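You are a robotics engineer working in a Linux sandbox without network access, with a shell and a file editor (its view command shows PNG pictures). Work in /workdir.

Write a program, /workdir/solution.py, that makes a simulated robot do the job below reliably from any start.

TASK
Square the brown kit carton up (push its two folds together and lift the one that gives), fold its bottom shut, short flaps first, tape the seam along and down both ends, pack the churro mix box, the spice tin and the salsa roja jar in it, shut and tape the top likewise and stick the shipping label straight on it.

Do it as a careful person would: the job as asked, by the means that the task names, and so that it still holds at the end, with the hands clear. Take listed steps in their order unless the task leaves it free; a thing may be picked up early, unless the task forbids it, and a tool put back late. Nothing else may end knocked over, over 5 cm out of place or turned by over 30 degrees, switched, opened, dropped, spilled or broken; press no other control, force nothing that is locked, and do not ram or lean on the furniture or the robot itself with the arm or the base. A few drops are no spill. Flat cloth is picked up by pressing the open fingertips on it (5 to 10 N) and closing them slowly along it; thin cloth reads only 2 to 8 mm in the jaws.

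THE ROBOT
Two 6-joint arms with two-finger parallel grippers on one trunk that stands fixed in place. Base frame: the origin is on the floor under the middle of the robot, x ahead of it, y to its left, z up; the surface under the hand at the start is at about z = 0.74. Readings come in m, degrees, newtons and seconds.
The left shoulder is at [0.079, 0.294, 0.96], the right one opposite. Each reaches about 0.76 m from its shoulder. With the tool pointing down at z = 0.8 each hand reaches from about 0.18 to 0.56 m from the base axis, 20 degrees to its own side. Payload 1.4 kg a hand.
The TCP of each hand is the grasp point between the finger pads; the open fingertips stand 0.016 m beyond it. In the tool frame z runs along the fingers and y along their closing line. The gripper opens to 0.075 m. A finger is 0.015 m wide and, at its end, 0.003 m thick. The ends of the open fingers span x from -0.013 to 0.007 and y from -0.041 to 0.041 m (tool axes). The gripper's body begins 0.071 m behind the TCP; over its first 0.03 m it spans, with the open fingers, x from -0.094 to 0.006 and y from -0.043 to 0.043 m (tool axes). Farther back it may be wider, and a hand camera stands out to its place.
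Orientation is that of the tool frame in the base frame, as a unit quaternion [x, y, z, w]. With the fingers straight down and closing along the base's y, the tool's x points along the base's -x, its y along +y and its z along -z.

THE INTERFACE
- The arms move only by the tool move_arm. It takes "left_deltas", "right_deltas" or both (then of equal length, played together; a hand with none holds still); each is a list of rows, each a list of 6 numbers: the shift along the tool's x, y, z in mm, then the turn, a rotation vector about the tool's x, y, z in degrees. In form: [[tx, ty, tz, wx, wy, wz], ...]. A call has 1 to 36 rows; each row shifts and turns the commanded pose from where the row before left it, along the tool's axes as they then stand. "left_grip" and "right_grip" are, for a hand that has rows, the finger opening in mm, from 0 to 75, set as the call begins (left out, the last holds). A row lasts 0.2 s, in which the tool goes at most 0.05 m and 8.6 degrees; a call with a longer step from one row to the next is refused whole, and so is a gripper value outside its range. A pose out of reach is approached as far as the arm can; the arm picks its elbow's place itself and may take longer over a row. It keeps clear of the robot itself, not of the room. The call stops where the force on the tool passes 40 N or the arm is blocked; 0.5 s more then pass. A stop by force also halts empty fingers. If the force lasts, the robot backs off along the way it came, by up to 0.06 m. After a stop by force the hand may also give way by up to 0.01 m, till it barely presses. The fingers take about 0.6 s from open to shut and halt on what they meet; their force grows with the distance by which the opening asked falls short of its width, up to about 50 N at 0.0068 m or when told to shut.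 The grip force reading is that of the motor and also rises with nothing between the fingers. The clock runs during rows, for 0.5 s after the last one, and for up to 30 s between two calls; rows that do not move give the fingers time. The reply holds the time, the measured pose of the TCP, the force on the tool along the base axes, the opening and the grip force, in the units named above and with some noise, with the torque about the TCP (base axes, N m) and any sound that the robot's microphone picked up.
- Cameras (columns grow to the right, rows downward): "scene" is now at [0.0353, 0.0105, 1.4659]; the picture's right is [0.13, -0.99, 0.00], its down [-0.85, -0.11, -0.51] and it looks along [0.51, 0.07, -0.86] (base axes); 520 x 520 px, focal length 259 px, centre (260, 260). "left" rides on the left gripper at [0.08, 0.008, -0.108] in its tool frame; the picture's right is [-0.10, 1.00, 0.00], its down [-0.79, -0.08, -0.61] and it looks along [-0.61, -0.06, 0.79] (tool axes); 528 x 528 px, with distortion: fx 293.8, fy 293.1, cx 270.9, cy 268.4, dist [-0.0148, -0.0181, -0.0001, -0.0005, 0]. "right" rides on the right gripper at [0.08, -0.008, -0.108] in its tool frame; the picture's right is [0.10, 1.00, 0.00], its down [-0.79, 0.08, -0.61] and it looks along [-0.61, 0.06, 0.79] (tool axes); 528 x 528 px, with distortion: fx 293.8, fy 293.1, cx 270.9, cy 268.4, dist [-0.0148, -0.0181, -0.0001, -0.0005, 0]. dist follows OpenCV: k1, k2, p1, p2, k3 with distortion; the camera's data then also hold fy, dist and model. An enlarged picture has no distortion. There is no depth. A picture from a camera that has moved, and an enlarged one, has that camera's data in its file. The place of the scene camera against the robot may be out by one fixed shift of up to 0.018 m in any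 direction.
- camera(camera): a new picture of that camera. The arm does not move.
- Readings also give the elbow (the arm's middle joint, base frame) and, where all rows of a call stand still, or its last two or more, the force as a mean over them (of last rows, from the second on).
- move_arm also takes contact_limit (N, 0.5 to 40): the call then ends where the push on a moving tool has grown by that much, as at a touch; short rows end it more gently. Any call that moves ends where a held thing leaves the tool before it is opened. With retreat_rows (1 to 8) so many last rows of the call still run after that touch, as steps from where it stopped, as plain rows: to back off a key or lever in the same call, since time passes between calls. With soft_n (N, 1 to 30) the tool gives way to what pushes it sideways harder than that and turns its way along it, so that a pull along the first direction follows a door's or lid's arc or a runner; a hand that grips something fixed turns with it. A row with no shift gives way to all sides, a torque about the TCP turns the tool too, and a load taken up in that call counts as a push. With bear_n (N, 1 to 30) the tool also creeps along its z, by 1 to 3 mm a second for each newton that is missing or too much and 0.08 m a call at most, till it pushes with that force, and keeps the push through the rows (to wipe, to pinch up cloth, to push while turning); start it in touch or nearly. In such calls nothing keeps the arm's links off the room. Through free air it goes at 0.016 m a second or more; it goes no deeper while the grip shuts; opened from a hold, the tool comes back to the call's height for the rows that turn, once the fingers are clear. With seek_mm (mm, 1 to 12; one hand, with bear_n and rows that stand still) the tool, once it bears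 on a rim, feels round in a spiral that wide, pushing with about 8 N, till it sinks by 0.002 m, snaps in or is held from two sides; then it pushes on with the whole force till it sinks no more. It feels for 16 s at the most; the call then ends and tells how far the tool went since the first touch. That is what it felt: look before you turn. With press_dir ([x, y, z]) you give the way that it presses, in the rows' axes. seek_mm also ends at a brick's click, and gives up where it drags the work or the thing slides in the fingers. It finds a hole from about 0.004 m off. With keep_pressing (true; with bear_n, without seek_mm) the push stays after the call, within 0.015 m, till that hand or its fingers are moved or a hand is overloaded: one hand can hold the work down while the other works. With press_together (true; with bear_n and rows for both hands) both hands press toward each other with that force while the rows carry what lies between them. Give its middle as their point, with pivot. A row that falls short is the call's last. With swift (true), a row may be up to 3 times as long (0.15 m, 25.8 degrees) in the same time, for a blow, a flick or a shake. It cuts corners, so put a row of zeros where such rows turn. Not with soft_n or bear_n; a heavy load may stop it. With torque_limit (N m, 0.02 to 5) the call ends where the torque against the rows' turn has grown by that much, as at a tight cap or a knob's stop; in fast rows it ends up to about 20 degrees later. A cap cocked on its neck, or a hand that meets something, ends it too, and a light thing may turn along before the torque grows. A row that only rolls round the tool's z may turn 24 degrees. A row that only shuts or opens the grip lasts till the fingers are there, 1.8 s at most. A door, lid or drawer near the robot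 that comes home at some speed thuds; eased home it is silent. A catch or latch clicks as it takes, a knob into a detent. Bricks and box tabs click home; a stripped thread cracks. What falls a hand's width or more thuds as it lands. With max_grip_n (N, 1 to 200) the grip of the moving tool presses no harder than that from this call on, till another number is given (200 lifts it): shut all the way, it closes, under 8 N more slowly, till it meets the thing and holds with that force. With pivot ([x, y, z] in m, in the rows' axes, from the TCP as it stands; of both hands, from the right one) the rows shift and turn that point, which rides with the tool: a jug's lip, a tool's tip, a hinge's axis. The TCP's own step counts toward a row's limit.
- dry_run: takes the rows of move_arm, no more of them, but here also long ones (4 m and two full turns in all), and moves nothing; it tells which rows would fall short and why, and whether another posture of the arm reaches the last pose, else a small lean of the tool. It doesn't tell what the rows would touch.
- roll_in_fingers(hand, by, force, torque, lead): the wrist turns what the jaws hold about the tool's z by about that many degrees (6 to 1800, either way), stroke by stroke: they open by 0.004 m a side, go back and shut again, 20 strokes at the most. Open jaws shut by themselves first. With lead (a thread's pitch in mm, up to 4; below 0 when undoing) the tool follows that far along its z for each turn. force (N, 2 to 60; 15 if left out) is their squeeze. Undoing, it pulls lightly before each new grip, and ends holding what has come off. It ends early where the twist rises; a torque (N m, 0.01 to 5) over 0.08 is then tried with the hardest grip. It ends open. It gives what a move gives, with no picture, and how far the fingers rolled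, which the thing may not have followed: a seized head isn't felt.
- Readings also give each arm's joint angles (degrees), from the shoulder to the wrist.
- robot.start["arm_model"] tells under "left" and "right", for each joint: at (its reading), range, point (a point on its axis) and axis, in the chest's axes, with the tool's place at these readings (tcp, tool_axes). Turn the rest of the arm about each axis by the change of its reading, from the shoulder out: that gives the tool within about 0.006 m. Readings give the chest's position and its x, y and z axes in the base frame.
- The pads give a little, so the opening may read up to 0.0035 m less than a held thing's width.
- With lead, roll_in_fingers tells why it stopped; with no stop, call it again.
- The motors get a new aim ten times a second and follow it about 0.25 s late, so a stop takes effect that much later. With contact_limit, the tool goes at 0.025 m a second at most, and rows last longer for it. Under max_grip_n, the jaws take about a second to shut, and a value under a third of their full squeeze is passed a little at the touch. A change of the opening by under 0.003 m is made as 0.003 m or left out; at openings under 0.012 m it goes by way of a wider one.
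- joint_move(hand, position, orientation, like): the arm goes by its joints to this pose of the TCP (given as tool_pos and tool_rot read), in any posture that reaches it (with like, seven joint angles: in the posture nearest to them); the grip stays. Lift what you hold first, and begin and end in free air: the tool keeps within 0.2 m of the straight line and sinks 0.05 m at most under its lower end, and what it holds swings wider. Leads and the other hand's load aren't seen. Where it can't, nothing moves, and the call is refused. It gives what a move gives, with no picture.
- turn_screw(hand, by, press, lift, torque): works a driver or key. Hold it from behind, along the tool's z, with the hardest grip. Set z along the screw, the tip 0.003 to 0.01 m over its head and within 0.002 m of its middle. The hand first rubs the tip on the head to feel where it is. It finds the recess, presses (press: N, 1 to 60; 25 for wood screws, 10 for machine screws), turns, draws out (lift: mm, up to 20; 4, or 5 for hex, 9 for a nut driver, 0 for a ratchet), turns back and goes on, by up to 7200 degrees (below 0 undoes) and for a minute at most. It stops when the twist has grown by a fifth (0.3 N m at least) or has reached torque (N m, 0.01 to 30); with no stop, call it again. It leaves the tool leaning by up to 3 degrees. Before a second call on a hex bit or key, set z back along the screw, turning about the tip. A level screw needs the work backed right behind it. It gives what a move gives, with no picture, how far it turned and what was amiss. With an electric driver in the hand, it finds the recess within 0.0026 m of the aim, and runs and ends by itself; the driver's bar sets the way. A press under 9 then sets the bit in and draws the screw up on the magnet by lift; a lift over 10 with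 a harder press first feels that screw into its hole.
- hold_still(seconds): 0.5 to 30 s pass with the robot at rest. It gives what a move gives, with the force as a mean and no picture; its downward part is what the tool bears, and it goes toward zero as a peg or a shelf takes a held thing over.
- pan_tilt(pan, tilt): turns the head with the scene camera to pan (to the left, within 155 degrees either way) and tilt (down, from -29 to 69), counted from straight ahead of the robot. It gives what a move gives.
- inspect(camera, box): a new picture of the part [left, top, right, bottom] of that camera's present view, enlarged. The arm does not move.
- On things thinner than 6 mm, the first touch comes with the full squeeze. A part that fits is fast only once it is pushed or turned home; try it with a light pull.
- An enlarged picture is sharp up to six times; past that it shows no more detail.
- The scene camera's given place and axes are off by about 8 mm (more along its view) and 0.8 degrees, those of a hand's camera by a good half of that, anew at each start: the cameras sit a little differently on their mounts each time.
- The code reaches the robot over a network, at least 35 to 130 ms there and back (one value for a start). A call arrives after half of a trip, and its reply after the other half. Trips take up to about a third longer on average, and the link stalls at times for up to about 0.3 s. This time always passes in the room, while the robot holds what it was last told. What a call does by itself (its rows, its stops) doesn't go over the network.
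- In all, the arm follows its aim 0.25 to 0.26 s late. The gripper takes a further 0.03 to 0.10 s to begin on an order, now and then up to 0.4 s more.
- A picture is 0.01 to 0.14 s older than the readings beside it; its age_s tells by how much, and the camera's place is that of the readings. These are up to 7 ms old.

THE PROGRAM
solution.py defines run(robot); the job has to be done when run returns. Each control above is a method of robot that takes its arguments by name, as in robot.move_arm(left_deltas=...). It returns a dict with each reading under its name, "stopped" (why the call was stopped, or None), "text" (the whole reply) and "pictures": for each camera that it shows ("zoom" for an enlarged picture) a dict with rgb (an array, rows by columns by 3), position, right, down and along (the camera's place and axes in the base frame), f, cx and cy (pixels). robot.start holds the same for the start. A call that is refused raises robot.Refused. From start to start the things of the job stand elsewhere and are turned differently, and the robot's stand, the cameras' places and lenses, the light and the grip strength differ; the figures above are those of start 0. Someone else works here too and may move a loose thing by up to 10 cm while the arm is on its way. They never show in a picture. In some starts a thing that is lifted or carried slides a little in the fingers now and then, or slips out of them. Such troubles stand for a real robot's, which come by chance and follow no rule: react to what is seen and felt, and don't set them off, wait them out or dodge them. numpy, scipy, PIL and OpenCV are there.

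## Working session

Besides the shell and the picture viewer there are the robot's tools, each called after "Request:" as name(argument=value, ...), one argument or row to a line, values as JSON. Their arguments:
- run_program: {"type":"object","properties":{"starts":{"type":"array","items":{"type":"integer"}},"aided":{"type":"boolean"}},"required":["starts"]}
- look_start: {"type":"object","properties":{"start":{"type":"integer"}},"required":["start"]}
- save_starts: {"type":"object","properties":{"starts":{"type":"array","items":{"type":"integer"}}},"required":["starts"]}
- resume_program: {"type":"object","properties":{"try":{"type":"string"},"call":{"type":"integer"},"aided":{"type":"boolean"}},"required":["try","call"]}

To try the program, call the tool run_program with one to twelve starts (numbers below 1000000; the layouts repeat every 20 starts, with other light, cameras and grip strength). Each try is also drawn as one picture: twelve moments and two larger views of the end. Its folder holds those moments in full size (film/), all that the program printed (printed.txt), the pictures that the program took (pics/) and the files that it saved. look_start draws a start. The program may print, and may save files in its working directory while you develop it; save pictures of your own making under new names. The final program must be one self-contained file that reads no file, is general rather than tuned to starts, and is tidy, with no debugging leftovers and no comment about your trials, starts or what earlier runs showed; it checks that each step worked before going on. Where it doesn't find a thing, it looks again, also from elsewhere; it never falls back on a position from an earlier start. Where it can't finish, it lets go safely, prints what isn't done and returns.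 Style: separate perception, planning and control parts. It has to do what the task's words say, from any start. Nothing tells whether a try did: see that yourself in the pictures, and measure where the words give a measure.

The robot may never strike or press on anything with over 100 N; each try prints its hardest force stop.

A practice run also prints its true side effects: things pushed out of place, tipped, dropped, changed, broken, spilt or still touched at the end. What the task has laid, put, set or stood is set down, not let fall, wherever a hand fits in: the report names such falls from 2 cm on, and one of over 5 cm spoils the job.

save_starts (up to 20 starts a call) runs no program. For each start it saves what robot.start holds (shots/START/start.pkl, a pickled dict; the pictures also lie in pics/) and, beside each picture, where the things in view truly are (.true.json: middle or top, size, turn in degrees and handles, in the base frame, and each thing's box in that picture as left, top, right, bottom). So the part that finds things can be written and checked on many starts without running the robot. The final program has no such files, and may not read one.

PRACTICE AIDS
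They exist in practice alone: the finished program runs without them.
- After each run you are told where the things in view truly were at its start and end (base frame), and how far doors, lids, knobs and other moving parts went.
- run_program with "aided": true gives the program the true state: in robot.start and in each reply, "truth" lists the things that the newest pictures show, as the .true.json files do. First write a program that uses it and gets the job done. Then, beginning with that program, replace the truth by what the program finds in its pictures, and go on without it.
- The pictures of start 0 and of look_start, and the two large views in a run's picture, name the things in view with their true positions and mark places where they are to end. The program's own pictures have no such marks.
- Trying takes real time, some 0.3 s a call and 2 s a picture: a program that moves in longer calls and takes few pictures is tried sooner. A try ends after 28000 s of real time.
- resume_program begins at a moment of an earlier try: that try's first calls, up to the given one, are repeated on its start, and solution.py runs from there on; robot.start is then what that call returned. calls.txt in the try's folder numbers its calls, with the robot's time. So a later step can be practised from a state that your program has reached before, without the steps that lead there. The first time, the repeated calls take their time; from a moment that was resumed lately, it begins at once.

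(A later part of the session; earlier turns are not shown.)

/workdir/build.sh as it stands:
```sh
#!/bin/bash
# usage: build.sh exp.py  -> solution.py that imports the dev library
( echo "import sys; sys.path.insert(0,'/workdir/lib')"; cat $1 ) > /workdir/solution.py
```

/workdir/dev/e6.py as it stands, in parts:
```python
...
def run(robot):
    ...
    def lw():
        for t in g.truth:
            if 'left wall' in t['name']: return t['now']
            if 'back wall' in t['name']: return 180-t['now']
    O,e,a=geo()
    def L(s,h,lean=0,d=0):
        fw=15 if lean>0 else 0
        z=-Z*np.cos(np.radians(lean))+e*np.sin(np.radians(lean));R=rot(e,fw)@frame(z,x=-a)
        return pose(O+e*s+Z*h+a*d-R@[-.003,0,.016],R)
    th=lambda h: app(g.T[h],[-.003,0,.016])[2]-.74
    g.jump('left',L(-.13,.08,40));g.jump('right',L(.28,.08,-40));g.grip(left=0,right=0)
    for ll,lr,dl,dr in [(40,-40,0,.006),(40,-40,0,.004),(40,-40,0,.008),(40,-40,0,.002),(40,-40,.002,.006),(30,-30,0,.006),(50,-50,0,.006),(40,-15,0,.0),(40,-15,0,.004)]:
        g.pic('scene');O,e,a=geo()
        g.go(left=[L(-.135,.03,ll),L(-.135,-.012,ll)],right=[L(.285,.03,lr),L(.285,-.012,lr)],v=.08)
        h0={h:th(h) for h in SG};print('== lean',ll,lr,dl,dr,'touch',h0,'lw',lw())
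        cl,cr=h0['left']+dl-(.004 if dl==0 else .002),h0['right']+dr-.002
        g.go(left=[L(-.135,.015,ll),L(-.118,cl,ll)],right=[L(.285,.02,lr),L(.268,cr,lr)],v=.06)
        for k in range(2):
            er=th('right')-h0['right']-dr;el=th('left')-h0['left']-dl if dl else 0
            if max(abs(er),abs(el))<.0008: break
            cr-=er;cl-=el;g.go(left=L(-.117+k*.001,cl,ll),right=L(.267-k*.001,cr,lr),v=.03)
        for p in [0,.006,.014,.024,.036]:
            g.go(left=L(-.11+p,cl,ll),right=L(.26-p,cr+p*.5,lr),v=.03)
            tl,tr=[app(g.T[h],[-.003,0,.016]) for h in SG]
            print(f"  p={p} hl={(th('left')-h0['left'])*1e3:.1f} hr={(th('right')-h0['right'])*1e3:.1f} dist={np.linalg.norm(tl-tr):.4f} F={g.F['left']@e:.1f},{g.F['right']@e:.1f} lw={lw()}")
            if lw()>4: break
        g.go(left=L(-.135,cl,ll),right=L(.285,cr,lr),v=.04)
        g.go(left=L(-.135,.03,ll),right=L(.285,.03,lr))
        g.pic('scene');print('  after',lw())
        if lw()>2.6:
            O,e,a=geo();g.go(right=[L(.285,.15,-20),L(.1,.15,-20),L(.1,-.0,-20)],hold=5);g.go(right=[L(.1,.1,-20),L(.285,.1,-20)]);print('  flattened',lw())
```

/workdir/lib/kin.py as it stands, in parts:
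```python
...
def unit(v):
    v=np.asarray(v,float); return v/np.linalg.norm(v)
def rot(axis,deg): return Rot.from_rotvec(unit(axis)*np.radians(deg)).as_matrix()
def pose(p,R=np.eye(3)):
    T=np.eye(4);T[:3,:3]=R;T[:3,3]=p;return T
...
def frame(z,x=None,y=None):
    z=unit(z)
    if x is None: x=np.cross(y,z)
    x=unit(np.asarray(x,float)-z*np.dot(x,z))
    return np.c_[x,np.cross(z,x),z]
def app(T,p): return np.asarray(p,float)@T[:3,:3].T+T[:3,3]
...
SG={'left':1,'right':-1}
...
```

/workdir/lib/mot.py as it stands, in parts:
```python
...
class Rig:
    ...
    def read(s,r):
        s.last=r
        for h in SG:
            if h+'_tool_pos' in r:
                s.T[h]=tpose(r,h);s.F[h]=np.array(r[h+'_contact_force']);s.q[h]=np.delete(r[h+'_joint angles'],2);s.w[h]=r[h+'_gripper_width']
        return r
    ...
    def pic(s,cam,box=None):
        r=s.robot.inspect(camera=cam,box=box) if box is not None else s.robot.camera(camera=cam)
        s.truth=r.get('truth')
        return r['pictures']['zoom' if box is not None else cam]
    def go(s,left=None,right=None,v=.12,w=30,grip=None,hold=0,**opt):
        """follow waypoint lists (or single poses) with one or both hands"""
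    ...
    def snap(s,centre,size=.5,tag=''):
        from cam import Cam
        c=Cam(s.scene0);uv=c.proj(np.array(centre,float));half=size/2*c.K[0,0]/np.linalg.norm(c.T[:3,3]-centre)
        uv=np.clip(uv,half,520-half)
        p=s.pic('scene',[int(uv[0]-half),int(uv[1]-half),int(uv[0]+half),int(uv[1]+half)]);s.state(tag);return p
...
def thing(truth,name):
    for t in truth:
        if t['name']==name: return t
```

Request:
resume_program(
  try="011_start17",
  call=32,
  aided=true,
)

```text
start 17: the program ran to its end; ended at 178 s after 117 calls; force stops 0; side effects: none; picture: runs/015_start17/film.png
truly, at the start (base frame, m): brown kit carton middle [0.5, -0.03, 0.742], turned -90.0 degrees; churro mix box middle [0.505, 0.356, 0.759], turned 114.0 degrees; brown kit carton inside top [0.455, -0.03, 0.818], turned -90.0 degrees; spice tin middle [0.481, 0.23, 0.756], turned 21.0 degrees; salsa roja jar middle [0.365, 0.351, 0.76], turned 12.0 degrees; shipping label middle [0.615, 0.225, 0.815], turned -90.0 degrees; brown kit carton front bottom flap middle [0.411, -0.03, 0.742], turned to 0.0 degrees (shut 90.0, open 0.0); brown kit carton left bottom flap middle [0.415, 0.005, 0.748], turned to 0.0 degrees (shut 90.0, open 0.0); brown kit carton back bottom flap middle [0.411, -0.18, 0.751], turned to 0.0 degrees (shut 90.0, open 0.0); brown kit carton right bottom flap middle [0.415, -0.215, 0.744], turned to -0.0 degrees (shut 90.0, open 0.0); brown kit carton left wall middle [0.5, 0.005, 0.748], turned to 2.0 degrees (shut 90.0, open 0.0); brown kit carton back wall middle [0.5, -0.18, 0.751], turned to 178.0 degrees (shut 90.0, open 0.0); label feeder middle [0.641, 0.225, 0.777], turned -90.0 degrees; brown kit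 carton left top flap middle [0.585, 0.005, 0.748], turned to 0.0 degrees (shut 90.0, open 0.0); brown kit carton front top flap middle [0.589, -0.03, 0.742], turned to 0.0 degrees (shut 90.0, open 0.0); brown kit carton back top flap middle [0.589, -0.18, 0.751], turned to 0.0 degrees (shut 90.0, open 0.0)
truly, at the end (base frame, m): brown kit carton middle [0.534, 0.065, 0.742], turned -105.0 degrees; churro mix box middle [0.505, 0.356, 0.759], turned 114.0 degrees; brown kit carton inside top [0.49, 0.076, 0.818], turned -105.0 degrees; spice tin middle [0.4, 0.421, 0.756], turned -20.0 degrees; salsa roja jar middle [0.365, 0.351, 0.76], turned 12.0 degrees; shipping label middle [0.617, 0.224, 0.816], turned -97.0 degrees; label feeder middle [0.641, 0.225, 0.777], turned -90.0 degrees; brown kit carton left wall middle [0.543, 0.099, 0.748], turned to 2.0 degrees (shut 90.0, open 0.0); brown kit carton right wall middle [0.486, -0.114, 0.744], turned to 2.0 degrees (shut 90.0, open 0.0); brown kit carton left bottom flap middle [0.46, 0.121, 0.748], turned to 0.3 degrees (shut 90.0, open 0.0); brown kit carton left top flap middle [0.625, 0.077, 0.748], turned to 0.1 degrees (shut 90.0, open 0.0); brown kit carton right bottom flap middle [0.404, -0.092, 0.744], turned to -0.0 degrees (shut 90.0, open 0.0); brown kit carton back wall middle [0.495, -0.08, 0.751], turned to 178.0 degrees (shut 90.0, open 0.0); brown kit carton front bottom flap middle [0.448, 0.088, 0.742], turned to 0.0 degrees (shut 90.0, open 0.0); brown kit carton front top flap middle [0.619, 0.042, 0.742], turned to 0.0 degrees (shut 90.0, open 0.0); brown kit carton back bottom flap middle [0.409, -0.057, 0.751], turned to 0.0 degrees (shut 90.0, open 0.0)
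truly, parts that move: brown kit carton front bottom flap turns from 90 (shut) to 0 (open) degrees: 0 at the start, 0 to 0 on the way, 0 at the end; brown kit carton left bottom flap turns from 90 (shut) to 0 (open) degrees: 0 at the start, 0 to 0.4 on the way, 0.3 at the end; brown kit carton back bottom flap turns from 90 (shut) to 0 (open) degrees: 0 at the start, 0 to 0 on the way, 0 at the end; brown kit carton right bottom flap turns from 90 (shut) to 0 (open) degrees: -0 at the start, -0 to -0 on the way, -0 at the end; brown kit carton left wall turns from 90 (shut) to 0 (open) degrees: 2 at the start, 2 to 2 on the way, 2 at the end; brown kit carton back wall turns from 90 (shut) to 0 (open) degrees: 178 at the start, 178 to 178 on the way, 178 at the end; brown kit carton left top flap turns from 90 (shut) to 0 (open) degrees: 0 at the start, 0 to 0.1 on the way, 0.1 at the end; brown kit carton front top flap turns from 90 (shut) to 0 (open) degrees: 0 at the start, 0 to 0 on the way, 0 at the end
=9.5 dist=0.3115 F=-3.5,0.6 lw=2.0
WARN reach left 0 3 (array([  2.4695,  86.3367,  13.7608,  80.253 ,  38.3817, -19.726 ]), np.float64(-6.107890473201428))
  p=0.036 hl=26.0 hr=14.0 dist=0.2865 F=-1.3,0.7 lw=2.0
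WARN reach left 7 8 (array([ -2.8819,  86.547 ,  13.7608,  86.7517,  38.7283, -28.299 ]), np.float64(-28.588441446539438))
WARN reach left 0 2 (array([ -2.8819,  87.8911,  13.7608,  85.4076,  38.7283, -28.299 ]), np.float64(-27.967916637168745))
  after 2.0
WARN reach left 0 9 (array([ -2.5703,  88.7991,  13.7608,  82.9085,  40.1716, -26.8734]), np.float64(-23.6288237186269))
== lean 40 -15 0 0.0 touch {'left': np.float64(0.0505890637669959), 'right': np.float64(0.034958744490615756)} lw 2.0
WARN reach left 2 6 (array([ -0.8122,  88.4076,  13.7608,  76.6227,  47.7405, -20.8317]), np.float64(-5.064715919306629))
WARN reach left 0 7 (array([  0.9439,  84.8918,  13.7608,  78.5454,  47.802 , -18.4615]), np.float64(-0.4408534251768015))
  p=0 hl=29.4 hr=-2.7 dist=0.3535 F=0.7,1.7 lw=2.0
  p=0.006 hl=29.3 hr=0.1 dist=0.3400 F=-2.5,2.8 lw=2.0
  p=0.014 hl=28.0 hr=4.4 dist=0.3217 F=-2.8,0.2 lw=2.0
  p=0.024 hl=27.0 hr=7.7 dist=0.3018 F=-1.9,0.9 lw=2.0
  p=0.036 hl=25.6 hr=12.6 dist=0.2759 F=-0.8,-1.0 lw=2.0
WARN reach left 7 8 (array([ -0.8122,  84.9471,  13.7608,  80.0832,  47.7405, -20.8317]), np.float64(-6.896415704712167))
WARN reach left 0 2 (array([ -0.8122,  85.8532,  13.7608,  79.1771,  47.7405, -20.8317]), np.float64(-6.2312023117380715))
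  after 2.0
WARN reach left 0 4 (array([ -0.8122,  86.7614,  13.7608,  78.2689,  47.7405, -20.8317]), np.float64(-5.696972805381007))
== lean 40 -15 0 0.004 touch {'left': np.float64(0.04909708848487271), 'right': np.float64(0.03504889336639483)} lw 2.0
WARN reach left 2 6 (array([ -0.8122,  88.4076,  13.7608,  76.6227,  47.7405, -20.8317]), np.float64(-5.064715919306629))
WARN reach left 0 7 (array([  0.9439,  85.0566,  13.7608,  78.3806,  47.802 , -18.4615]), np.float64(-0.3101502792677846))
  p=0 hl=30.0 hr=0.4 dist=0.3508 F=-0.2,1.0 lw=2.0
  p=0.006 hl=28.7 hr=3.6 dist=0.3376 F=-0.0,0.3 lw=2.0
  p=0.014 hl=29.0 hr=7.2 dist=0.3212 F=-2.5,3.0 lw=2.0
  p=0.024 hl=25.8 hr=10.8 dist=0.3013 F=-0.6,1.2 lw=2.0
  p=0.036 hl=25.4 hr=16.5 dist=0.2769 F=0.9,4.3 lw=2.0
WARN reach left 7 8 (array([ -0.8122,  85.1099,  13.7608,  79.9204,  47.7405, -20.8317]), np.float64(-6.767120452733366))
WARN reach left 0 2 (array([ -0.8122,  85.9348,  13.7608,  79.0955,  47.7405, -20.8317]), np.float64(-6.177788066970946))
  after 2.0
```

```bash
cd /workdir; head -40 runs/015_start17/printed.txt | cut -c1-200
```

```text
restored /workdir/runs/011_start17/state.pkl 52.0
== lean 40 -40 0 0.006 touch {'left': np.float64(0.010397511704187679), 'right': np.float64(0.0005502622899355991)} lw 2.0
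  p=0 hl=-2.2 hr=4.4 dist=0.3707 F=-1.0,1.7 lw=2.0
  p=0.006 hl=-2.2 hr=3.1 dist=0.3665 F=-2.1,2.0 lw=2.0
  p=0.014 hl=-2.3 hr=4.7 dist=0.3650 F=-3.8,2.9 lw=2.0
  p=0.024 hl=-2.5 hr=6.6 dist=0.3634 F=-5.6,5.2 lw=2.0
  p=0.036 hl=-1.2 hr=8.1 dist=0.3606 F=-8.6,8.9 lw=2.0
  after 2.0
== lean 40 -40 0 0.004 touch {'left': np.float64(0.018046004576146246), 'right': np.float64(0.0005220230601682418)} lw 2.0
  p=0 hl=-6.9 hr=2.1 dist=0.3730 F=0.1,-1.4 lw=2.0
  p=0.006 hl=-6.0 hr=2.6 dist=0.3605 F=-0.0,0.4 lw=2.0
  p=0.014 hl=-6.4 hr=5.4 dist=0.3444 F=-0.5,0.3 lw=2.0
  p=0.024 hl=-5.6 hr=9.9 dist=0.3273 F=-1.7,0.7 lw=2.0
  p=0.036 hl=-5.7 hr=15.7 dist=0.3022 F=0.1,0.8 lw=2.0
  after 2.0
== lean 40 -40 0 0.008 touch {'left': np.float64(0.02207641247286196), 'right': np.float64(0.0008361555215486982)} lw 2.0
  p=0 hl=-1.6 hr=6.7 dist=0.3706 F=-0.7,0.9 lw=2.0
  p=0.006 hl=-3.0 hr=8.2 dist=0.3621 F=-1.5,1.0 lw=2.0
  p=0.014 hl=-6.4 hr=11.1 dist=0.3434 F=-0.6,1.5 lw=2.0
  p=0.024 hl=-5.0 hr=16.0 dist=0.3254 F=-0.9,-0.2 lw=2.0
  p=0.036 hl=-6.7 hr=22.1 dist=0.3005 F=-0.2,0.5 lw=2.0
  after 2.0
== lean 40 -40 0 0.002 touch {'left': np.float64(0.028718242193979893), 'right': np.float64(0.0008688401424294945)} lw 2.0
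  p=0 hl=-2.4 hr=1.0 dist=0.3756 F=-3.7,0.9 lw=2.0
  p=0.006 hl=-3.1 hr=1.1 dist=0.3674 F=-2.4,0.4 lw=2.0
  p=0.014 hl=-3.2 hr=1.9 dist=0.3481 F=-1.5,0.2 lw=2.0
  p=0.024 hl=-4.4 hr=6.2 dist=0.3233 F=-1.7,0.2 lw=2.0
  p=0.036 hl=-3.9 hr=12.2 dist=0.3022 F=-0.7,0.1 lw=2.0
  after 2.0
== lean 40 -40 0.002 0.006 touch {'left': np.float64(0.04885901129598935), 'right': np.float64(0.000989173947672839)} lw 2.0
  p=0 hl=0.5 hr=6.1 dist=0.3736 F=-1.9,0.5 lw=2.0
  p=0.006 hl=0.9 hr=5.9 dist=0.3637 F=-1.5,0.1 lw=2.0
  p=0.014 hl=0.4 hr=7.1 dist=0.3482 F=-0.3,-0.6 lw=2.0
  p=0.024 hl=-0.8 hr=12.8 dist=0.3255 F=-0.9,0.6 lw=2.0
  p=0.036 hl=-1.0 hr=19.8 dist=0.3018 F=-1.2,0.3 lw=2.0
  after 2.0
== lean 30 -30 0 0.006 touch {'left': np.float64(0.049143580622340144), 'right': np.float64(0.0009698255610536277)} lw 2.0
  p=0 hl=0.7 hr=6.7 dist=0.3728 F=-2.0,0.1 lw=2.0
  p=0.006 hl=-3.2 hr=7.0 dist=0.3622 F=-0.3,1.1 lw=2.0
  p=0.014 hl=-6.6 hr=9.7 dist=0.3468 F=0.4,1.2 lw=2.0
```

View /workdir/runs/015_start17/film.png

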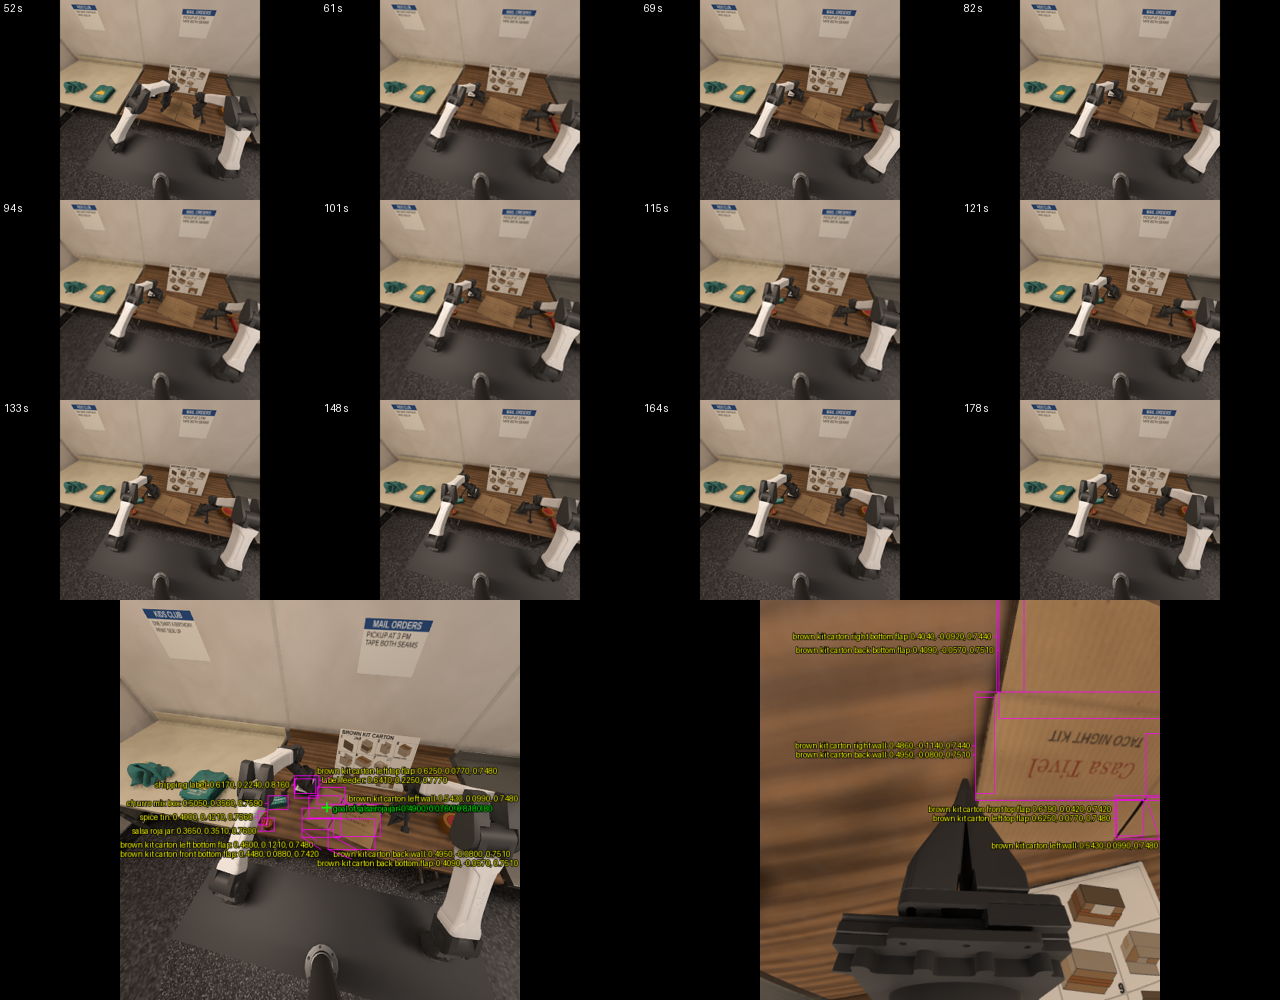

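```bash
cd /workdir; python - <<'EOF'
import json,glob,numpy as np
for s in range(20):
    T={}
    for f in glob.glob(f'shots/{s}/pics/*.true.json'):
        d=json.load(open(f))
        for t in (d if isinstance(d,list) else d['things']): T[t['name']]=t
    o=[]
    for n,k in [('brown kit carton','C'),('label feeder','F'),('churro mix box','B'),('spice tin','T'),('salsa roja jar','J'),('red tape gun','G')]:
        t=T.get(n) or next((v for kk,v in T.items() if 'tape' in kk and k=='G'),None)
        o.append(f"{k}({t['centre'][0]:.2f},{t['centre'][1]:+.2f},{t['yaw']:4.0f})" if t else f'{k}(   ?          )')
    print(f'{s:2d}',' '.join(o), set(T)-{'brown kit carton','label feeder','churro mix box','spice tin','salsa roja jar','red tape gun','shipping label'}-{k for k in T if 'carton' in k})
EOF
cat runs/014_start17/calls.txt | cut -c1-100 | sed -n 30,55p
```

```text
 0 C(0.37,-0.08, -73) F(0.61,+0.17, -97) B(0.43,+0.21,  23) T(0.30,+0.13,  25) J(0.49,+0.39,-111) G(0.44,-0.40,   0) set()
 1 C(0.50,-0.14, -88) F(   ?          ) B(0.50,+0.07,  76) T(0.41,+0.05,-102) J(0.45,+0.18, 157) G(   ?          ) {'folded teal t-shirt'}
 2 C(0.50,-0.18, -90) F(   ?          ) B(0.49,+0.04, -94) T(0.38,+0.02, -20) J(0.47,+0.18, 121) G(   ?          ) {'folded teal t-shirt'}
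 3 C(0.38,-0.14, -61) F(0.56,+0.09, -70) B(0.39,+0.07,-128) T(0.27,+0.04,  11) J(0.43,+0.23,-170) G(   ?          ) set()
 4 C(0.34,-0.07, -74) F(   ?          ) B(0.46,+0.30,  69) T(0.39,+0.17, -23) J(0.32,+0.34, -56) G(   ?          ) {'folded teal t-shirt'}
 5 C(0.52,-0.21, -65) F(   ?          ) B(0.55,+0.01, -87) T(0.46,+0.02,  96) J(0.49,+0.11, -10) G(   ?          ) {'folded teal t-shirt'}
 6 C(0.51,-0.17, -98) F(   ?          ) B(0.56,+0.03, -47) T(0.44,+0.05,-130) J(0.49,+0.17, 171) G(   ?          ) {'folded teal t-shirt'}
 7 C(0.43,-0.08, -72) F(0.65,+0.13,-116) B(0.37,+0.12, -42) T(0.50,+0.27,  59) J(0.51,+0.12, -73) G(0.49,-0.45,  20) set()
 8 C(   ?          ) F(   ?          ) B(0.46,-0.07,  16) T(0.48,+0.07, -80) J(0.32,-0.05,  94) G(   ?          ) {'folded teal t-shirt'}
 9 C(0.50,-0.21, -73) F(0.65,+0.05, -93) B(0.52,+0.01,  36) T(0.39,+0.04,  78) J(0.43,+0.24,   0) G(   ?          ) set()
10 C(0.32,-0.10, -77) F(0.52,+0.17,-124) B(0.38,+0.13,-108) T(0.29,+0.17,  98) J(0.29,+0.30,  -4) G(   ?          ) set()
11 C(   ?          ) F(   ?          ) B(0.49,+0.22, -29) T(0.52,+0.05, -58) J(0.39,-0.05, -86) G(   ?          ) {'folded teal t-shirt'}
12 C(0.54,-0.24,-101) F(0.58,+0.16, -63) B(0.43,+0.19,  75) T(0.40,+0.02, -73) J(0.50,-0.05, 109) G(   ?          ) {'folded teal t-shirt'}
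13 C(0.43,-0.06, -79) F(0.65,+0.17, -91) B(0.41,+0.15, 168) T(0.62,-0.01,-162) J(0.45,+0.26, -92) G(   ?          ) set()
14 C(0.49,-0.21,-102) F(   ?          ) B(0.50,+0.04, -87) T(0.41,-0.01,  44) J(0.56,+0.16, 148) G(   ?          ) {'folded teal t-shirt'}
15 C(0.52,-0.10, -78) F(0.53,+0.28, -87) B(0.41,+0.13, 161) T(0.33,-0.00,  58) J(0.37,+0.33,-150) G(   ?          ) set()
16 C(0.53,-0.08, -94) F(   ?          ) B(0.44,+0.10, 136) T(0.57,+0.25, -12) J(0.42,+0.30, 141) G(   ?          ) {'folded teal t-shirt'}
17 C(0.50,-0.03, -90) F(0.64,+0.23, -90) B(0.51,+0.36, 114) T(0.48,+0.23,  21) J(0.36,+0.35,  12) G(   ?          ) set()
18 C(   ?          ) F(   ?          ) B(0.47,+0.01,-125) T(0.33,-0.04, -69) J(0.48,+0.13, 176) G(   ?          ) {'folded teal t-shirt'}
19 C(0.43,-0.09, -79) F(0.58,+0.19, -77) B(0.36,+0.21,  82) T(0.42,+0.36,-111) J(0.58,+0.05, -90) G(   ?          ) set()
30 46.8 s move_arm
31 52.0 s move_arm
32 52.1 s inspect
33 52.2 s camera
34 53.2 s joint_move
35 54.2 s joint_move
36 55.8 s move_arm
37 57.8 s move_arm
38 59.1 s move_arm
39 59.2 s camera
40 63.0 s move_arm
41 65.3 s move_arm
42 65.4 s inspect
43 65.5 s inspect
44 65.6 s inspect
45 67.6 s move_arm
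46 67.7 s inspect
47 69.7 s move_arm
48 69.8 s inspect
49 72.0 s move_arm
50 72.2 s inspect
51 74.3 s move_arm
52 74.4 s inspect
53 76.6 s move_arm
54 76.7 s inspect
55 78.9 s move_arm
```

```bash
cd /workdir; sed -i "s/g.jump('left',L(-.13,.08,40));g.jump('right',L(.28,.08,-40));g.grip(left=0,right=0)/pass/; s/for p in \[0,.006,.014,.024,.036\]:/for p in [0,.01,.022,.036,.05]:/" dev/e6.py
sed -i "s/cl,cr=h0/assert max(h0.values())<.006\n        cl,cr=h0/" dev/e6.py; ./build.sh dev/e6.py
```

```text
(no output)
```

Request:
resume_program(
  try="014_start17",
  call=39,
  aided=true,
)

```text
start 17: the program ran to its end; ended at 181 s after 106 calls; force stops 0; side effects: none; picture: runs/016_start17/film.png
truly, at the start (base frame, m): brown kit carton middle [0.5, -0.03, 0.742], turned -90.0 degrees; churro mix box middle [0.505, 0.356, 0.759], turned 114.0 degrees; brown kit carton inside top [0.455, -0.03, 0.818], turned -90.0 degrees; spice tin middle [0.481, 0.23, 0.756], turned 21.0 degrees; salsa roja jar middle [0.365, 0.351, 0.76], turned 12.0 degrees; shipping label middle [0.615, 0.225, 0.815], turned -90.0 degrees; brown kit carton front bottom flap middle [0.411, -0.03, 0.742], turned to 0.0 degrees (shut 90.0, open 0.0); brown kit carton left bottom flap middle [0.415, 0.005, 0.748], turned to 0.0 degrees (shut 90.0, open 0.0); brown kit carton back bottom flap middle [0.411, -0.18, 0.751], turned to 0.0 degrees (shut 90.0, open 0.0); brown kit carton right bottom flap middle [0.415, -0.215, 0.744], turned to -0.0 degrees (shut 90.0, open 0.0); brown kit carton left wall middle [0.5, 0.005, 0.748], turned to 2.0 degrees (shut 90.0, open 0.0); brown kit carton back wall middle [0.5, -0.18, 0.751], turned to 178.0 degrees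 (shut 90.0, open 0.0); label feeder middle [0.641, 0.225, 0.777], turned -90.0 degrees; brown kit carton left top flap middle [0.585, 0.005, 0.748], turned to 0.0 degrees (shut 90.0, open 0.0); brown kit carton front top flap middle [0.589, -0.03, 0.742], turned to 0.0 degrees (shut 90.0, open 0.0); brown kit carton back top flap middle [0.589, -0.18, 0.751], turned to 0.0 degrees (shut 90.0, open 0.0)
truly, at the end (base frame, m): brown kit carton middle [0.485, -0.079, 0.742], turned -103.0 degrees; churro mix box middle [0.505, 0.356, 0.759], turned 114.0 degrees; brown kit carton inside top [0.442, -0.07, 0.818], turned -103.0 degrees; salsa roja jar middle [0.365, 0.351, 0.76], turned 12.0 degrees; shipping label middle [0.615, 0.225, 0.815], turned -90.0 degrees; brown kit carton right wall middle [0.445, -0.26, 0.744], turned to 2.0 degrees (shut 90.0, open 0.0); brown kit carton left wall middle [0.493, -0.045, 0.748], turned to 2.0 degrees (shut 90.0, open 0.0); brown kit carton left bottom flap middle [0.41, -0.026, 0.748], turned to 0.2 degrees (shut 90.0, open 0.0); brown kit carton right bottom flap middle [0.362, -0.241, 0.744], turned to 0.0 degrees (shut 90.0, open 0.0); brown kit carton back wall middle [0.452, -0.226, 0.751], turned to 178.0 degrees (shut 90.0, open 0.0); brown kit carton left top flap middle [0.576, -0.064, 0.748], turned to 0.0 degrees (shut 90.0, open 0.0); brown kit carton front bottom flap middle [0.399, -0.06, 0.742], turned to 0.2 degrees (shut 90.0, open 0.0); brown kit carton back bottom flap middle [0.366, -0.206, 0.751], turned to 0.1 degrees (shut 90.0, open 0.0); brown kit carton back top flap middle [0.539, -0.245, 0.751], turned to 0.1 degrees (shut 90.0, open 0.0); brown kit carton front top flap middle [0.572, -0.099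, 0.742], turned to 0.0 degrees (shut 90.0, open 0.0); label feeder middle [0.641, 0.225, 0.777], turned -90.0 degrees
truly, parts that move: brown kit carton front bottom flap turns from 90 (shut) to 0 (open) degrees: 0 at the start, 0 to 0.2 on the way, 0.2 at the end; brown kit carton left bottom flap turns from 90 (shut) to 0 (open) degrees: 0 at the start, 0 to 0.4 on the way, 0.2 at the end; brown kit carton back bottom flap turns from 90 (shut) to 0 (open) degrees: 0 at the start, 0 to 0.1 on the way, 0.1 at the end; brown kit carton right bottom flap turns from 90 (shut) to 0 (open) degrees: -0 at the start, -0 to -0 on the way, 0 at the end; brown kit carton left wall turns from 90 (shut) to 0 (open) degrees: 2 at the start, 2 to 4 on the way, 2 at the end; brown kit carton back wall turns from 90 (shut) to 0 (open) degrees: 178 at the start, 176 to 178 on the way, 178 at the end; brown kit carton left top flap turns from 90 (shut) to 0 (open) degrees: 0 at the start, 0 to 0 on the way, 0 at the end; brown kit carton front top flap turns from 90 (shut) to 0 (open) degrees: 0 at the start, 0 to 0 on the way, 0 at the end
lw=2.0
  p=0.05 hl=1.3 hr=14.0 dist=0.3631 F=-11.7,12.1 lw=4.0
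  after 2.0
== lean 40 -40 0 0.002 touch {'left': np.float64(0.002305072739279157), 'right': np.float64(0.0009750273425812583)} lw 2.0
  p=0 hl=0.8 hr=1.1 dist=0.3738 F=-0.5,2.4 lw=2.0
  p=0.01 hl=0.3 hr=1.0 dist=0.3678 F=-3.4,2.2 lw=2.0
  p=0.022 hl=0.1 hr=2.2 dist=0.3664 F=-7.8,5.8 lw=2.0
  p=0.036 hl=0.4 hr=4.2 dist=0.3637 F=-10.1,8.8 lw=2.0
  p=0.05 hl=1.1 hr=6.3 dist=0.3629 F=-10.8,10.5 lw=2.0
  after 2.0
== lean 40 -40 0.002 0.006 touch {'left': np.float64(0.0021531237174289286), 'right': np.float64(0.0006525166015205475)} lw 2.0
  p=0 hl=1.2 hr=4.1 dist=0.3715 F=-1.1,0.6 lw=2.0
  p=0.01 hl=0.4 hr=6.9 dist=0.3688 F=-3.5,2.9 lw=2.0
  p=0.022 hl=0.3 hr=9.8 dist=0.3670 F=-6.5,6.5 lw=2.0
  p=0.036 hl=0.2 hr=11.5 dist=0.3645 F=-10.5,9.4 lw=2.0
  p=0.05 hl=0.1 hr=14.7 dist=0.3624 F=-13.1,11.5 lw=2.0
  after 2.0
== lean 30 -30 0 0.006 touch {'left': np.float64(0.0018480578752475552), 'right': np.float64(0.0003663243448841502)} lw 2.0
  p=0 hl=1.2 hr=3.9 dist=0.3722 F=-0.1,1.2 lw=2.0
  p=0.01 hl=0.7 hr=3.3 dist=0.3696 F=-3.2,2.5 lw=2.0
  p=0.022 hl=0.5 hr=4.9 dist=0.3677 F=-6.1,6.2 lw=2.0
  p=0.036 hl=0.4 hr=8.8 dist=0.3654 F=-9.0,8.7 lw=2.0
  p=0.05 hl=0.2 hr=13.2 dist=0.3635 F=-11.3,10.5 lw=2.0
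  after 2.0
== lean 50 -50 0 0.006 touch {'left': np.float64(0.0021596131177633593), 'right': np.float64(0.0011713517452918154)} lw 2.0
  p=0 hl=1.2 hr=3.3 dist=0.3748 F=-2.5,0.9 lw=2.0
  p=0.01 hl=0.7 hr=6.9 dist=0.3692 F=-5.7,1.9 lw=2.0
  p=0.022 hl=0.4 hr=8.5 dist=0.3666 F=-8.6,5.6 lw=2.0
  p=0.036 hl=0.1 hr=9.9 dist=0.3641 F=-12.6,10.5 lw=2.4
  p=0.05 hl=0.0 hr=11.5 dist=0.3616 F=-16.5,11.8 lw=3.2
  after 2.0
== lean 40 -15 0 0.0 touch {'left': np.float64(0.002062856731233853), 'right': np.float64(-0.0006316079299555355)} lw 2.0
  p=0 hl=0.5 hr=0.6 dist=0.3772 F=-2.1,3.1 lw=2.0
  p=0.01 hl=0.4 hr=1.2 dist=0.3686 F=-4.3,3.1 lw=2.0
  p=0.022 hl=0.3 hr=3.0 dist=0.3666 F=-6.9,5.5 lw=2.0
  p=0.036 hl=0.2 hr=7.7 dist=0.3645 F=-11.0,7.5 lw=2.0
  p=0.05 hl=1.3 hr=15.1 dist=0.3641 F=-11.4,10.8 lw=2.0
  after 2.0
== lean 40 -15 0 0.004 touch {'left': np.float64(0.0020453132363638105), 'right': np.float64(-0.0005221333559941588)} lw 2.0
  p=0 hl=0.9 hr=3.2 dist=0.3703 F=-0.7,0.6 lw=2.0
  p=0.01 hl=0.9 hr=3.6 dist=0.3685 F=-5.1,1.8 lw=2.0
  p=0.022 hl=0.0 hr=6.2 dist=0.3664 F=-8.3,5.1 lw=2.0
  p=0.036 hl=0.9 hr=13.1 dist=0.3644 F=-8.4,6.2 lw=2.0
  p=0.05 hl=1.3 hr=18.8 dist=0.3634 F=-10.9,9.6 lw=2.0
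  after 2.0
```

```bash
cd /workdir; cat runs/016_start17/printed.txt | sed 's/np.float64//g' | cut -c1-120
```

```text
restored /workdir/runs/014_start17/state.pkl 59.1
== lean 40 -40 0 0.006 touch {'left': (0.0020939655396398082), 'right': (0.000796890225479685)} lw 2.0
  p=0 hl=0.8 hr=2.8 dist=0.3735 F=-0.4,1.5 lw=2.0
  p=0.01 hl=0.4 hr=4.7 dist=0.3684 F=-3.3,3.1 lw=2.0
  p=0.022 hl=0.4 hr=7.0 dist=0.3664 F=-6.6,6.0 lw=2.0
  p=0.036 hl=0.2 hr=7.5 dist=0.3640 F=-10.2,8.4 lw=2.0
  p=0.05 hl=0.9 hr=10.9 dist=0.3633 F=-10.9,11.8 lw=2.0
  after 2.0
== lean 40 -40 0 0.004 touch {'left': (0.001859278149314303), 'right': (0.0009598733017920358)} lw 2.0
  p=0 hl=0.8 hr=2.5 dist=0.3717 F=0.5,1.2 lw=2.0
  p=0.01 hl=0.9 hr=2.8 dist=0.3685 F=-2.9,3.0 lw=2.0
  p=0.022 hl=0.5 hr=3.9 dist=0.3662 F=-7.9,5.9 lw=2.0
  p=0.036 hl=0.3 hr=7.8 dist=0.3643 F=-10.7,9.6 lw=2.0
  p=0.05 hl=1.0 hr=10.1 dist=0.3629 F=-11.7,11.8 lw=2.0
  after 2.0
== lean 40 -40 0 0.008 touch {'left': (0.0019708647246149402), 'right': (0.00073247276160604)} lw 2.0
  p=0 hl=0.9 hr=5.1 dist=0.3754 F=-0.2,1.7 lw=2.0
  p=0.01 hl=0.9 hr=8.1 dist=0.3694 F=-3.7,3.1 lw=2.0
  p=0.022 hl=0.2 hr=8.5 dist=0.3669 F=-7.0,5.2 lw=2.0
  p=0.036 hl=0.2 hr=10.9 dist=0.3651 F=-10.6,9.5 lw=2.0
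  p=0.05 hl=1.3 hr=14.0 dist=0.3631 F=-11.7,12.1 lw=4.0
  after 2.0
== lean 40 -40 0 0.002 touch {'left': (0.002305072739279157), 'right': (0.0009750273425812583)} lw 2.0
  p=0 hl=0.8 hr=1.1 dist=0.3738 F=-0.5,2.4 lw=2.0
  p=0.01 hl=0.3 hr=1.0 dist=0.3678 F=-3.4,2.2 lw=2.0
  p=0.022 hl=0.1 hr=2.2 dist=0.3664 F=-7.8,5.8 lw=2.0
  p=0.036 hl=0.4 hr=4.2 dist=0.3637 F=-10.1,8.8 lw=2.0
  p=0.05 hl=1.1 hr=6.3 dist=0.3629 F=-10.8,10.5 lw=2.0
  after 2.0
== lean 40 -40 0.002 0.006 touch {'left': (0.0021531237174289286), 'right': (0.0006525166015205475)} lw 2.0
  p=0 hl=1.2 hr=4.1 dist=0.3715 F=-1.1,0.6 lw=2.0
  p=0.01 hl=0.4 hr=6.9 dist=0.3688 F=-3.5,2.9 lw=2.0
  p=0.022 hl=0.3 hr=9.8 dist=0.3670 F=-6.5,6.5 lw=2.0
  p=0.036 hl=0.2 hr=11.5 dist=0.3645 F=-10.5,9.4 lw=2.0
  p=0.05 hl=0.1 hr=14.7 dist=0.3624 F=-13.1,11.5 lw=2.0
  after 2.0
== lean 30 -30 0 0.006 touch {'left': (0.0018480578752475552), 'right': (0.0003663243448841502)} lw 2.0
  p=0 hl=1.2 hr=3.9 dist=0.3722 F=-0.1,1.2 lw=2.0
  p=0.01 hl=0.7 hr=3.3 dist=0.3696 F=-3.2,2.5 lw=2.0
  p=0.022 hl=0.5 hr=4.9 dist=0.3677 F=-6.1,6.2 lw=2.0
  p=0.036 hl=0.4 hr=8.8 dist=0.3654 F=-9.0,8.7 lw=2.0
  p=0.05 hl=0.2 hr=13.2 dist=0.3635 F=-11.3,10.5 lw=2.0
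  after 2.0
== lean 50 -50 0 0.006 touch {'left': (0.0021596131177633593), 'right': (0.0011713517452918154)} lw 2.0
  p=0 hl=1.2 hr=3.3 dist=0.3748 F=-2.5,0.9 lw=2.0
  p=0.01 hl=0.7 hr=6.9 dist=0.3692 F=-5.7,1.9 lw=2.0
  p=0.022 hl=0.4 hr=8.5 dist=0.3666 F=-8.6,5.6 lw=2.0
  p=0.036 hl=0.1 hr=9.9 dist=0.3641 F=-12.6,10.5 lw=2.4
  p=0.05 hl=0.0 hr=11.5 dist=0.3616 F=-16.5,11.8 lw=3.2
  after 2.0
== lean 40 -15 0 0.0 touch {'left': (0.002062856731233853), 'right': (-0.0006316079299555355)} lw 2.0
  p=0 hl=0.5 hr=0.6 dist=0.3772 F=-2.1,3.1 lw=2.0
  p=0.01 hl=0.4 hr=1.2 dist=0.3686 F=-4.3,3.1 lw=2.0
  p=0.022 hl=0.3 hr=3.0 dist=0.3666 F=-6.9,5.5 lw=2.0
  p=0.036 hl=0.2 hr=7.7 dist=0.3645 F=-11.0,7.5 lw=2.0
  p=0.05 hl=1.3 hr=15.1 dist=0.3641 F=-11.4,10.8 lw=2.0
  after 2.0
== lean 40 -15 0 0.004 touch {'left': (0.0020453132363638105), 'right': (-0.0005221333559941588)} lw 2.0
  p=0 hl=0.9 hr=3.2 dist=0.3703 F=-0.7,0.6 lw=2.0
  p=0.01 hl=0.9 hr=3.6 dist=0.3685 F=-5.1,1.8 lw=2.0
  p=0.022 hl=0.0 hr=6.2 dist=0.3664 F=-8.3,5.1 lw=2.0
  p=0.036 hl=0.9 hr=13.1 dist=0.3644 F=-8.4,6.2 lw=2.0
  p=0.05 hl=1.3 hr=18.8 dist=0.3634 F=-10.9,9.6 lw=2.0
  after 2.0
```

```bash
cd /workdir; cat build.sh; cat > build.sh <<'EOF'
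#!/bin/sh
( echo "import sys; sys.path.insert(0,'/workdir/lib')"; cat $1; cat <<'EOT'

_run=run
def run(robot):
    import contextlib,traceback
    with open('log.txt','w',buffering=1) as f, contextlib.redirect_stdout(f):
        try: _run(robot)
        except Exception: traceback.print_exc(file=f)
EOT
) > /workdir/solution.py
EOF
cat > lg <<'EOF'
#!/bin/sh
d=$(ls -d /workdir/runs/* | tail -1); echo $d; sed 's/np.float64//g' $d/log.txt | cut -c1-${1:-220}
EOF
chmod +x lg
python - <<'EOF'
s=open('dev/e6.py').read()
import re
s=re.sub(r"for ll,lr,dl,dr in \[.*\]:","for ll,lr,dl,dr in [(50,-50,0,.008),(50,-50,0,.010),(50,-35,0,.008),(50,-20,0,.006),(35,-50,0,.008),(60,-60,0,.008),(50,-50,0,.004)]:",s)
s=s.replace("for p in [0,.01,.022,.036,.05]:","for p in [.002,.015,.03,.045,.06,.075,.09]:").replace("if lw()>4: break","if lw()>3.5: break")
open('dev/e6.py','w').write(s)
EOF
./build.sh dev/e6.py
```

```text
#!/bin/bash
# usage: build.sh exp.py  -> solution.py that imports the dev library
( echo "import sys; sys.path.insert(0,'/workdir/lib')"; cat $1 ) > /workdir/solution.py
```

Request:
resume_program(
  try="014_start17",
  call=39,
  aided=true,
)

```text
start 17: the program ran to its end; ended at 101 s after 32 calls; force stops 0; side effects: tk gun is still touched; picture: runs/017_start17/film.png
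truly, at the start (base frame, m): brown kit carton middle [0.5, -0.03, 0.742], turned -90.0 degrees; churro mix box middle [0.505, 0.356, 0.759], turned 114.0 degrees; brown kit carton inside top [0.455, -0.03, 0.818], turned -90.0 degrees; spice tin middle [0.481, 0.23, 0.756], turned 21.0 degrees; salsa roja jar middle [0.365, 0.351, 0.76], turned 12.0 degrees; shipping label middle [0.615, 0.225, 0.815], turned -90.0 degrees; brown kit carton front bottom flap middle [0.411, -0.03, 0.742], turned to 0.0 degrees (shut 90.0, open 0.0); brown kit carton left bottom flap middle [0.415, 0.005, 0.748], turned to 0.0 degrees (shut 90.0, open 0.0); brown kit carton back bottom flap middle [0.411, -0.18, 0.751], turned to 0.0 degrees (shut 90.0, open 0.0); brown kit carton right bottom flap middle [0.415, -0.215, 0.744], turned to -0.0 degrees (shut 90.0, open 0.0); brown kit carton left wall middle [0.5, 0.005, 0.748], turned to 2.0 degrees (shut 90.0, open 0.0); brown kit carton back wall middle [0.5, -0.18, 0.751], turned to 178.0 degrees (shut 90.0, open 0.0); label feeder middle [0.641, 0.225, 0.777], turned -90.0 degrees; brown kit carton left top flap middle [0.585, 0.005, 0.748], turned to 0.0 degrees (shut 90.0, open 0.0); brown kit carton front top flap middle [0.589, -0.03, 0.742], turned to 0.0 degrees (shut 90.0, open 0.0); brown kit carton back top flap middle [0.589, -0.18, 0.751], turned to 0.0 degrees (shut 90.0, open 0.0)
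truly, at the end (base frame, m): brown kit carton middle [0.452, -0.226, 0.742], turned -97.0 degrees; churro mix box middle [0.505, 0.356, 0.759], turned 114.0 degrees; brown kit carton inside top [0.408, -0.221, 0.818], turned -97.0 degrees; spice tin middle [0.4, 0.421, 0.756], turned -20.0 degrees; shipping label middle [0.615, 0.225, 0.815], turned -90.0 degrees; brown kit carton right wall middle [0.431, -0.41, 0.744], turned to 2.0 degrees (shut 90.0, open 0.0); brown kit carton left wall middle [0.456, -0.191, 0.748], turned to 2.0 degrees (shut 90.0, open 0.0); red tape gun middle [0.519, -0.559, 0.769], turned 2.0 degrees; brown kit carton right bottom flap middle [0.347, -0.4, 0.744], turned to 0.0 degrees (shut 90.0, open 0.0); brown kit carton back wall middle [0.435, -0.375, 0.751], turned to 178.0 degrees (shut 90.0, open 0.0); brown kit carton left bottom flap middle [0.372, -0.181, 0.748], turned to 0.3 degrees (shut 90.0, open 0.0); brown kit carton left top flap middle [0.541, -0.201, 0.748], turned to 0.0 degrees (shut 90.0, open 0.0); brown kit carton back bottom flap middle [0.347, -0.365, 0.751], turned to 0.0 degrees (shut 90.0, open 0.0); brown kit carton back top flap middle [0.524, -0.385, 0.751], turned to -0.0 degrees (shut 90.0, open 0.0); brown kit carton front bottom flap middle [0.364, -0.216, 0.742], turned to 0.0 degrees (shut 90.0, open 0.0); brown kit carton front top flap middle [0.541, -0.236, 0.742], turned to 0.0 degrees (shut 90.0, open 0.0)
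truly, parts that move: brown kit carton front bottom flap turns from 90 (shut) to 0 (open) degrees: 0 at the start, 0 to 0 on the way, 0 at the end; brown kit carton left bottom flap turns from 90 (shut) to 0 (open) degrees: 0 at the start, 0 to 0.3 on the way, 0.3 at the end; brown kit carton back bottom flap turns from 90 (shut) to 0 (open) degrees: 0 at the start, 0 to 0 on the way, 0 at the end; brown kit carton right bottom flap turns from 90 (shut) to 0 (open) degrees: -0 at the start, -0 to -0 on the way, 0 at the end; brown kit carton left wall turns from 90 (shut) to 0 (open) degrees: 2 at the start, 2 to 2 on the way, 2 at the end; brown kit carton back wall turns from 90 (shut) to 0 (open) degrees: 178 at the start, 178 to 178 on the way, 178 at the end; brown kit carton left top flap turns from 90 (shut) to 0 (open) degrees: 0 at the start, 0 to 0 on the way, 0 at the end; brown kit carton front top flap turns from 90 (shut) to 0 (open) degrees: 0 at the start, 0 to 0 on the way, 0 at the end
```

```bash
cd /workdir; ./lg 120
```

```text
/workdir/runs/017_start17
restored /workdir/runs/014_start17/state.pkl 59.1
== lean 50 -50 0 0.008 touch {'left': (0.002452942517746304), 'right': (0.0012935634050398326)} lw 2.0
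  p=0.002 hl=0.5 hr=7.4 dist=0.3743 F=-1.5,1.0 lw=2.0
  p=0.015 hl=0.3 hr=13.8 dist=0.3657 F=-5.6,4.4 lw=2.0
  p=0.03 hl=0.8 hr=21.1 dist=0.3246 F=-2.3,0.8 lw=2.0
  p=0.045 hl=1.0 hr=28.6 dist=0.2856 F=-0.4,-0.1 lw=2.0
  p=0.06 hl=0.7 hr=34.7 dist=0.2590 F=-0.9,0.8 lw=2.0
  p=0.075 hl=1.4 hr=41.6 dist=0.2293 F=-0.9,0.0 lw=2.0
  p=0.09 hl=1.6 hr=50.3 dist=0.1991 F=-1.3,1.3 lw=2.0
  after 2.0
== lean 50 -50 0 0.01 touch {'left': (0.0024183479619213077), 'right': (0.0021547446612441012)} lw 2.0
  p=0.002 hl=1.0 hr=12.7 dist=0.3716 F=-0.8,5.4 lw=2.0
  p=0.015 hl=0.9 hr=18.5 dist=0.3469 F=-1.6,3.9 lw=2.0
  p=0.03 hl=1.4 hr=26.4 dist=0.3175 F=0.0,2.0 lw=2.0
  p=0.045 hl=1.3 hr=33.0 dist=0.2876 F=-1.6,1.2 lw=2.0
  p=0.06 hl=1.5 hr=41.4 dist=0.2606 F=-1.3,3.9 lw=2.0
  p=0.075 hl=1.3 hr=48.5 dist=0.2359 F=-2.8,1.0 lw=2.0
  p=0.09 hl=1.8 hr=56.5 dist=0.2096 F=-2.6,0.6 lw=2.0
  after 2.0
WARN reach right 5 9 (array([-39.5094,  75.6851,  36.4381,  88.499 ,  61.0727, -37.8829]), (-0.4989742130420325))
== lean 50 -35 0 0.008 touch {'left': (0.002886449123613688), 'right': (0.007272848053367698)} lw 2.0
Traceback (most recent call last):
  File "solution.py", line 45, in run
    try: _run(robot)
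         ~~~~^^^^^^^
  File "solution.py", line 23, in run
    assert max(h0.values())<.006
           ^^^^^^^^^^^^^^^^^^^^^
AssertionError
```

```bash
cd /workdir
cat > dev/e7.py <<'EOF'
from mot import *
def run(robot):
    g=Rig(robot)
    def geo():
        c=thing(g.truth,'brown kit carton');yaw=np.radians(c['yaw']);e=np.array([np.cos(yaw),np.sin(yaw),0]);a=np.cross(Z,e)
        O=np.array(c['centre']);O[2]=.74;return O,e,a
    def lw():
        for t in g.truth:
            if 'left wall' in t['name']: return t['now']
            if 'back wall' in t['name']: return 180-t['now']
    O,e,a=geo();W=.007
    TIP={'left':np.array([-.003,-.002,.016]),'right':np.array([-.003,W/2+.002,.016])}
    def L(h,s,z,lean=45):
        lean*=SG[h];fw=15 if lean>0 else 0
        d=-Z*np.cos(np.radians(lean))+e*np.sin(np.radians(lean));R=rot(e,fw)@frame(d,x=-a)
        return pose(O+e*s+Z*z-R@TIP[h],R)
    def at(h): p=app(g.T[h],TIP[h])-O;return np.array([p@e,p[2]])
    def rep(tag): print(f"{tag} l={at('left')*1e3} r={at('right')*1e3} F={g.F['left']@e:.1f},{g.F['right']@e:.1f},{g.F['right'][2]:.1f} w={g.w['right']} lw={lw()}")
    np.set_printoptions(precision=1)
    g.go(left=[L('left',-.135,.03),L('left',-.135,-.005)],right=[L('right',.285,.04),L('right',.285,.002)],grip=dict(left=0,right=W*1000),v=.08);rep('touch')
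    g.go(left=L('left',-.11+.015,-.005),right=L('right',.26-.015,.002),v=.04);rep('load')
    g.go(left=L('left',-.11+.03,-.003),right=L('right',.26-.03,.05),v=.04);rep('lift')
    for p in (.042,.054,.066,.08):
        g.go(left=L('left',-.11+p,-.003),right=L('right',.26-p,.06),v=.04);rep(p)
        if lw()>6: break
    else: return
    g.snap(O+e*.075,.5)
    def arc(A):
        t=np.radians(A);f=np.array([.11+.15*np.cos(t),.004+.15*np.sin(t)]);d=unit(f-[-.11,0]);pen=np.interp(A,[20,50,90],[p,.03,.02])
        return L('left',-.11+pen*d[0],-.004),L('right',*(f-pen*d))
    A0=22
    for A in [35,50,70,90,100,110]:
        P=[arc(x) for x in np.linspace(A0,A,4)];A0=A
        g.go(left=[q[0] for q in P],right=[q[1] for q in P],v=.05);rep(A)
    g.snap(O+e*.075,.5)
    g.read(robot.hold_still(seconds=30));g.pic('scene');rep('held')
    for A in [100,90,80,70,60,45,30]:
        t=np.radians(A);f=np.array([.11+.16*np.cos(t)+.01,.004+.16*np.sin(t)])
        g.go(right=L('right',*f),left=L('left',-.112,-.004),v=.05);rep(A)
    g.snap(O+e*.075,.5)
EOF
./build.sh dev/e7.py
```

```text
(no output)
```

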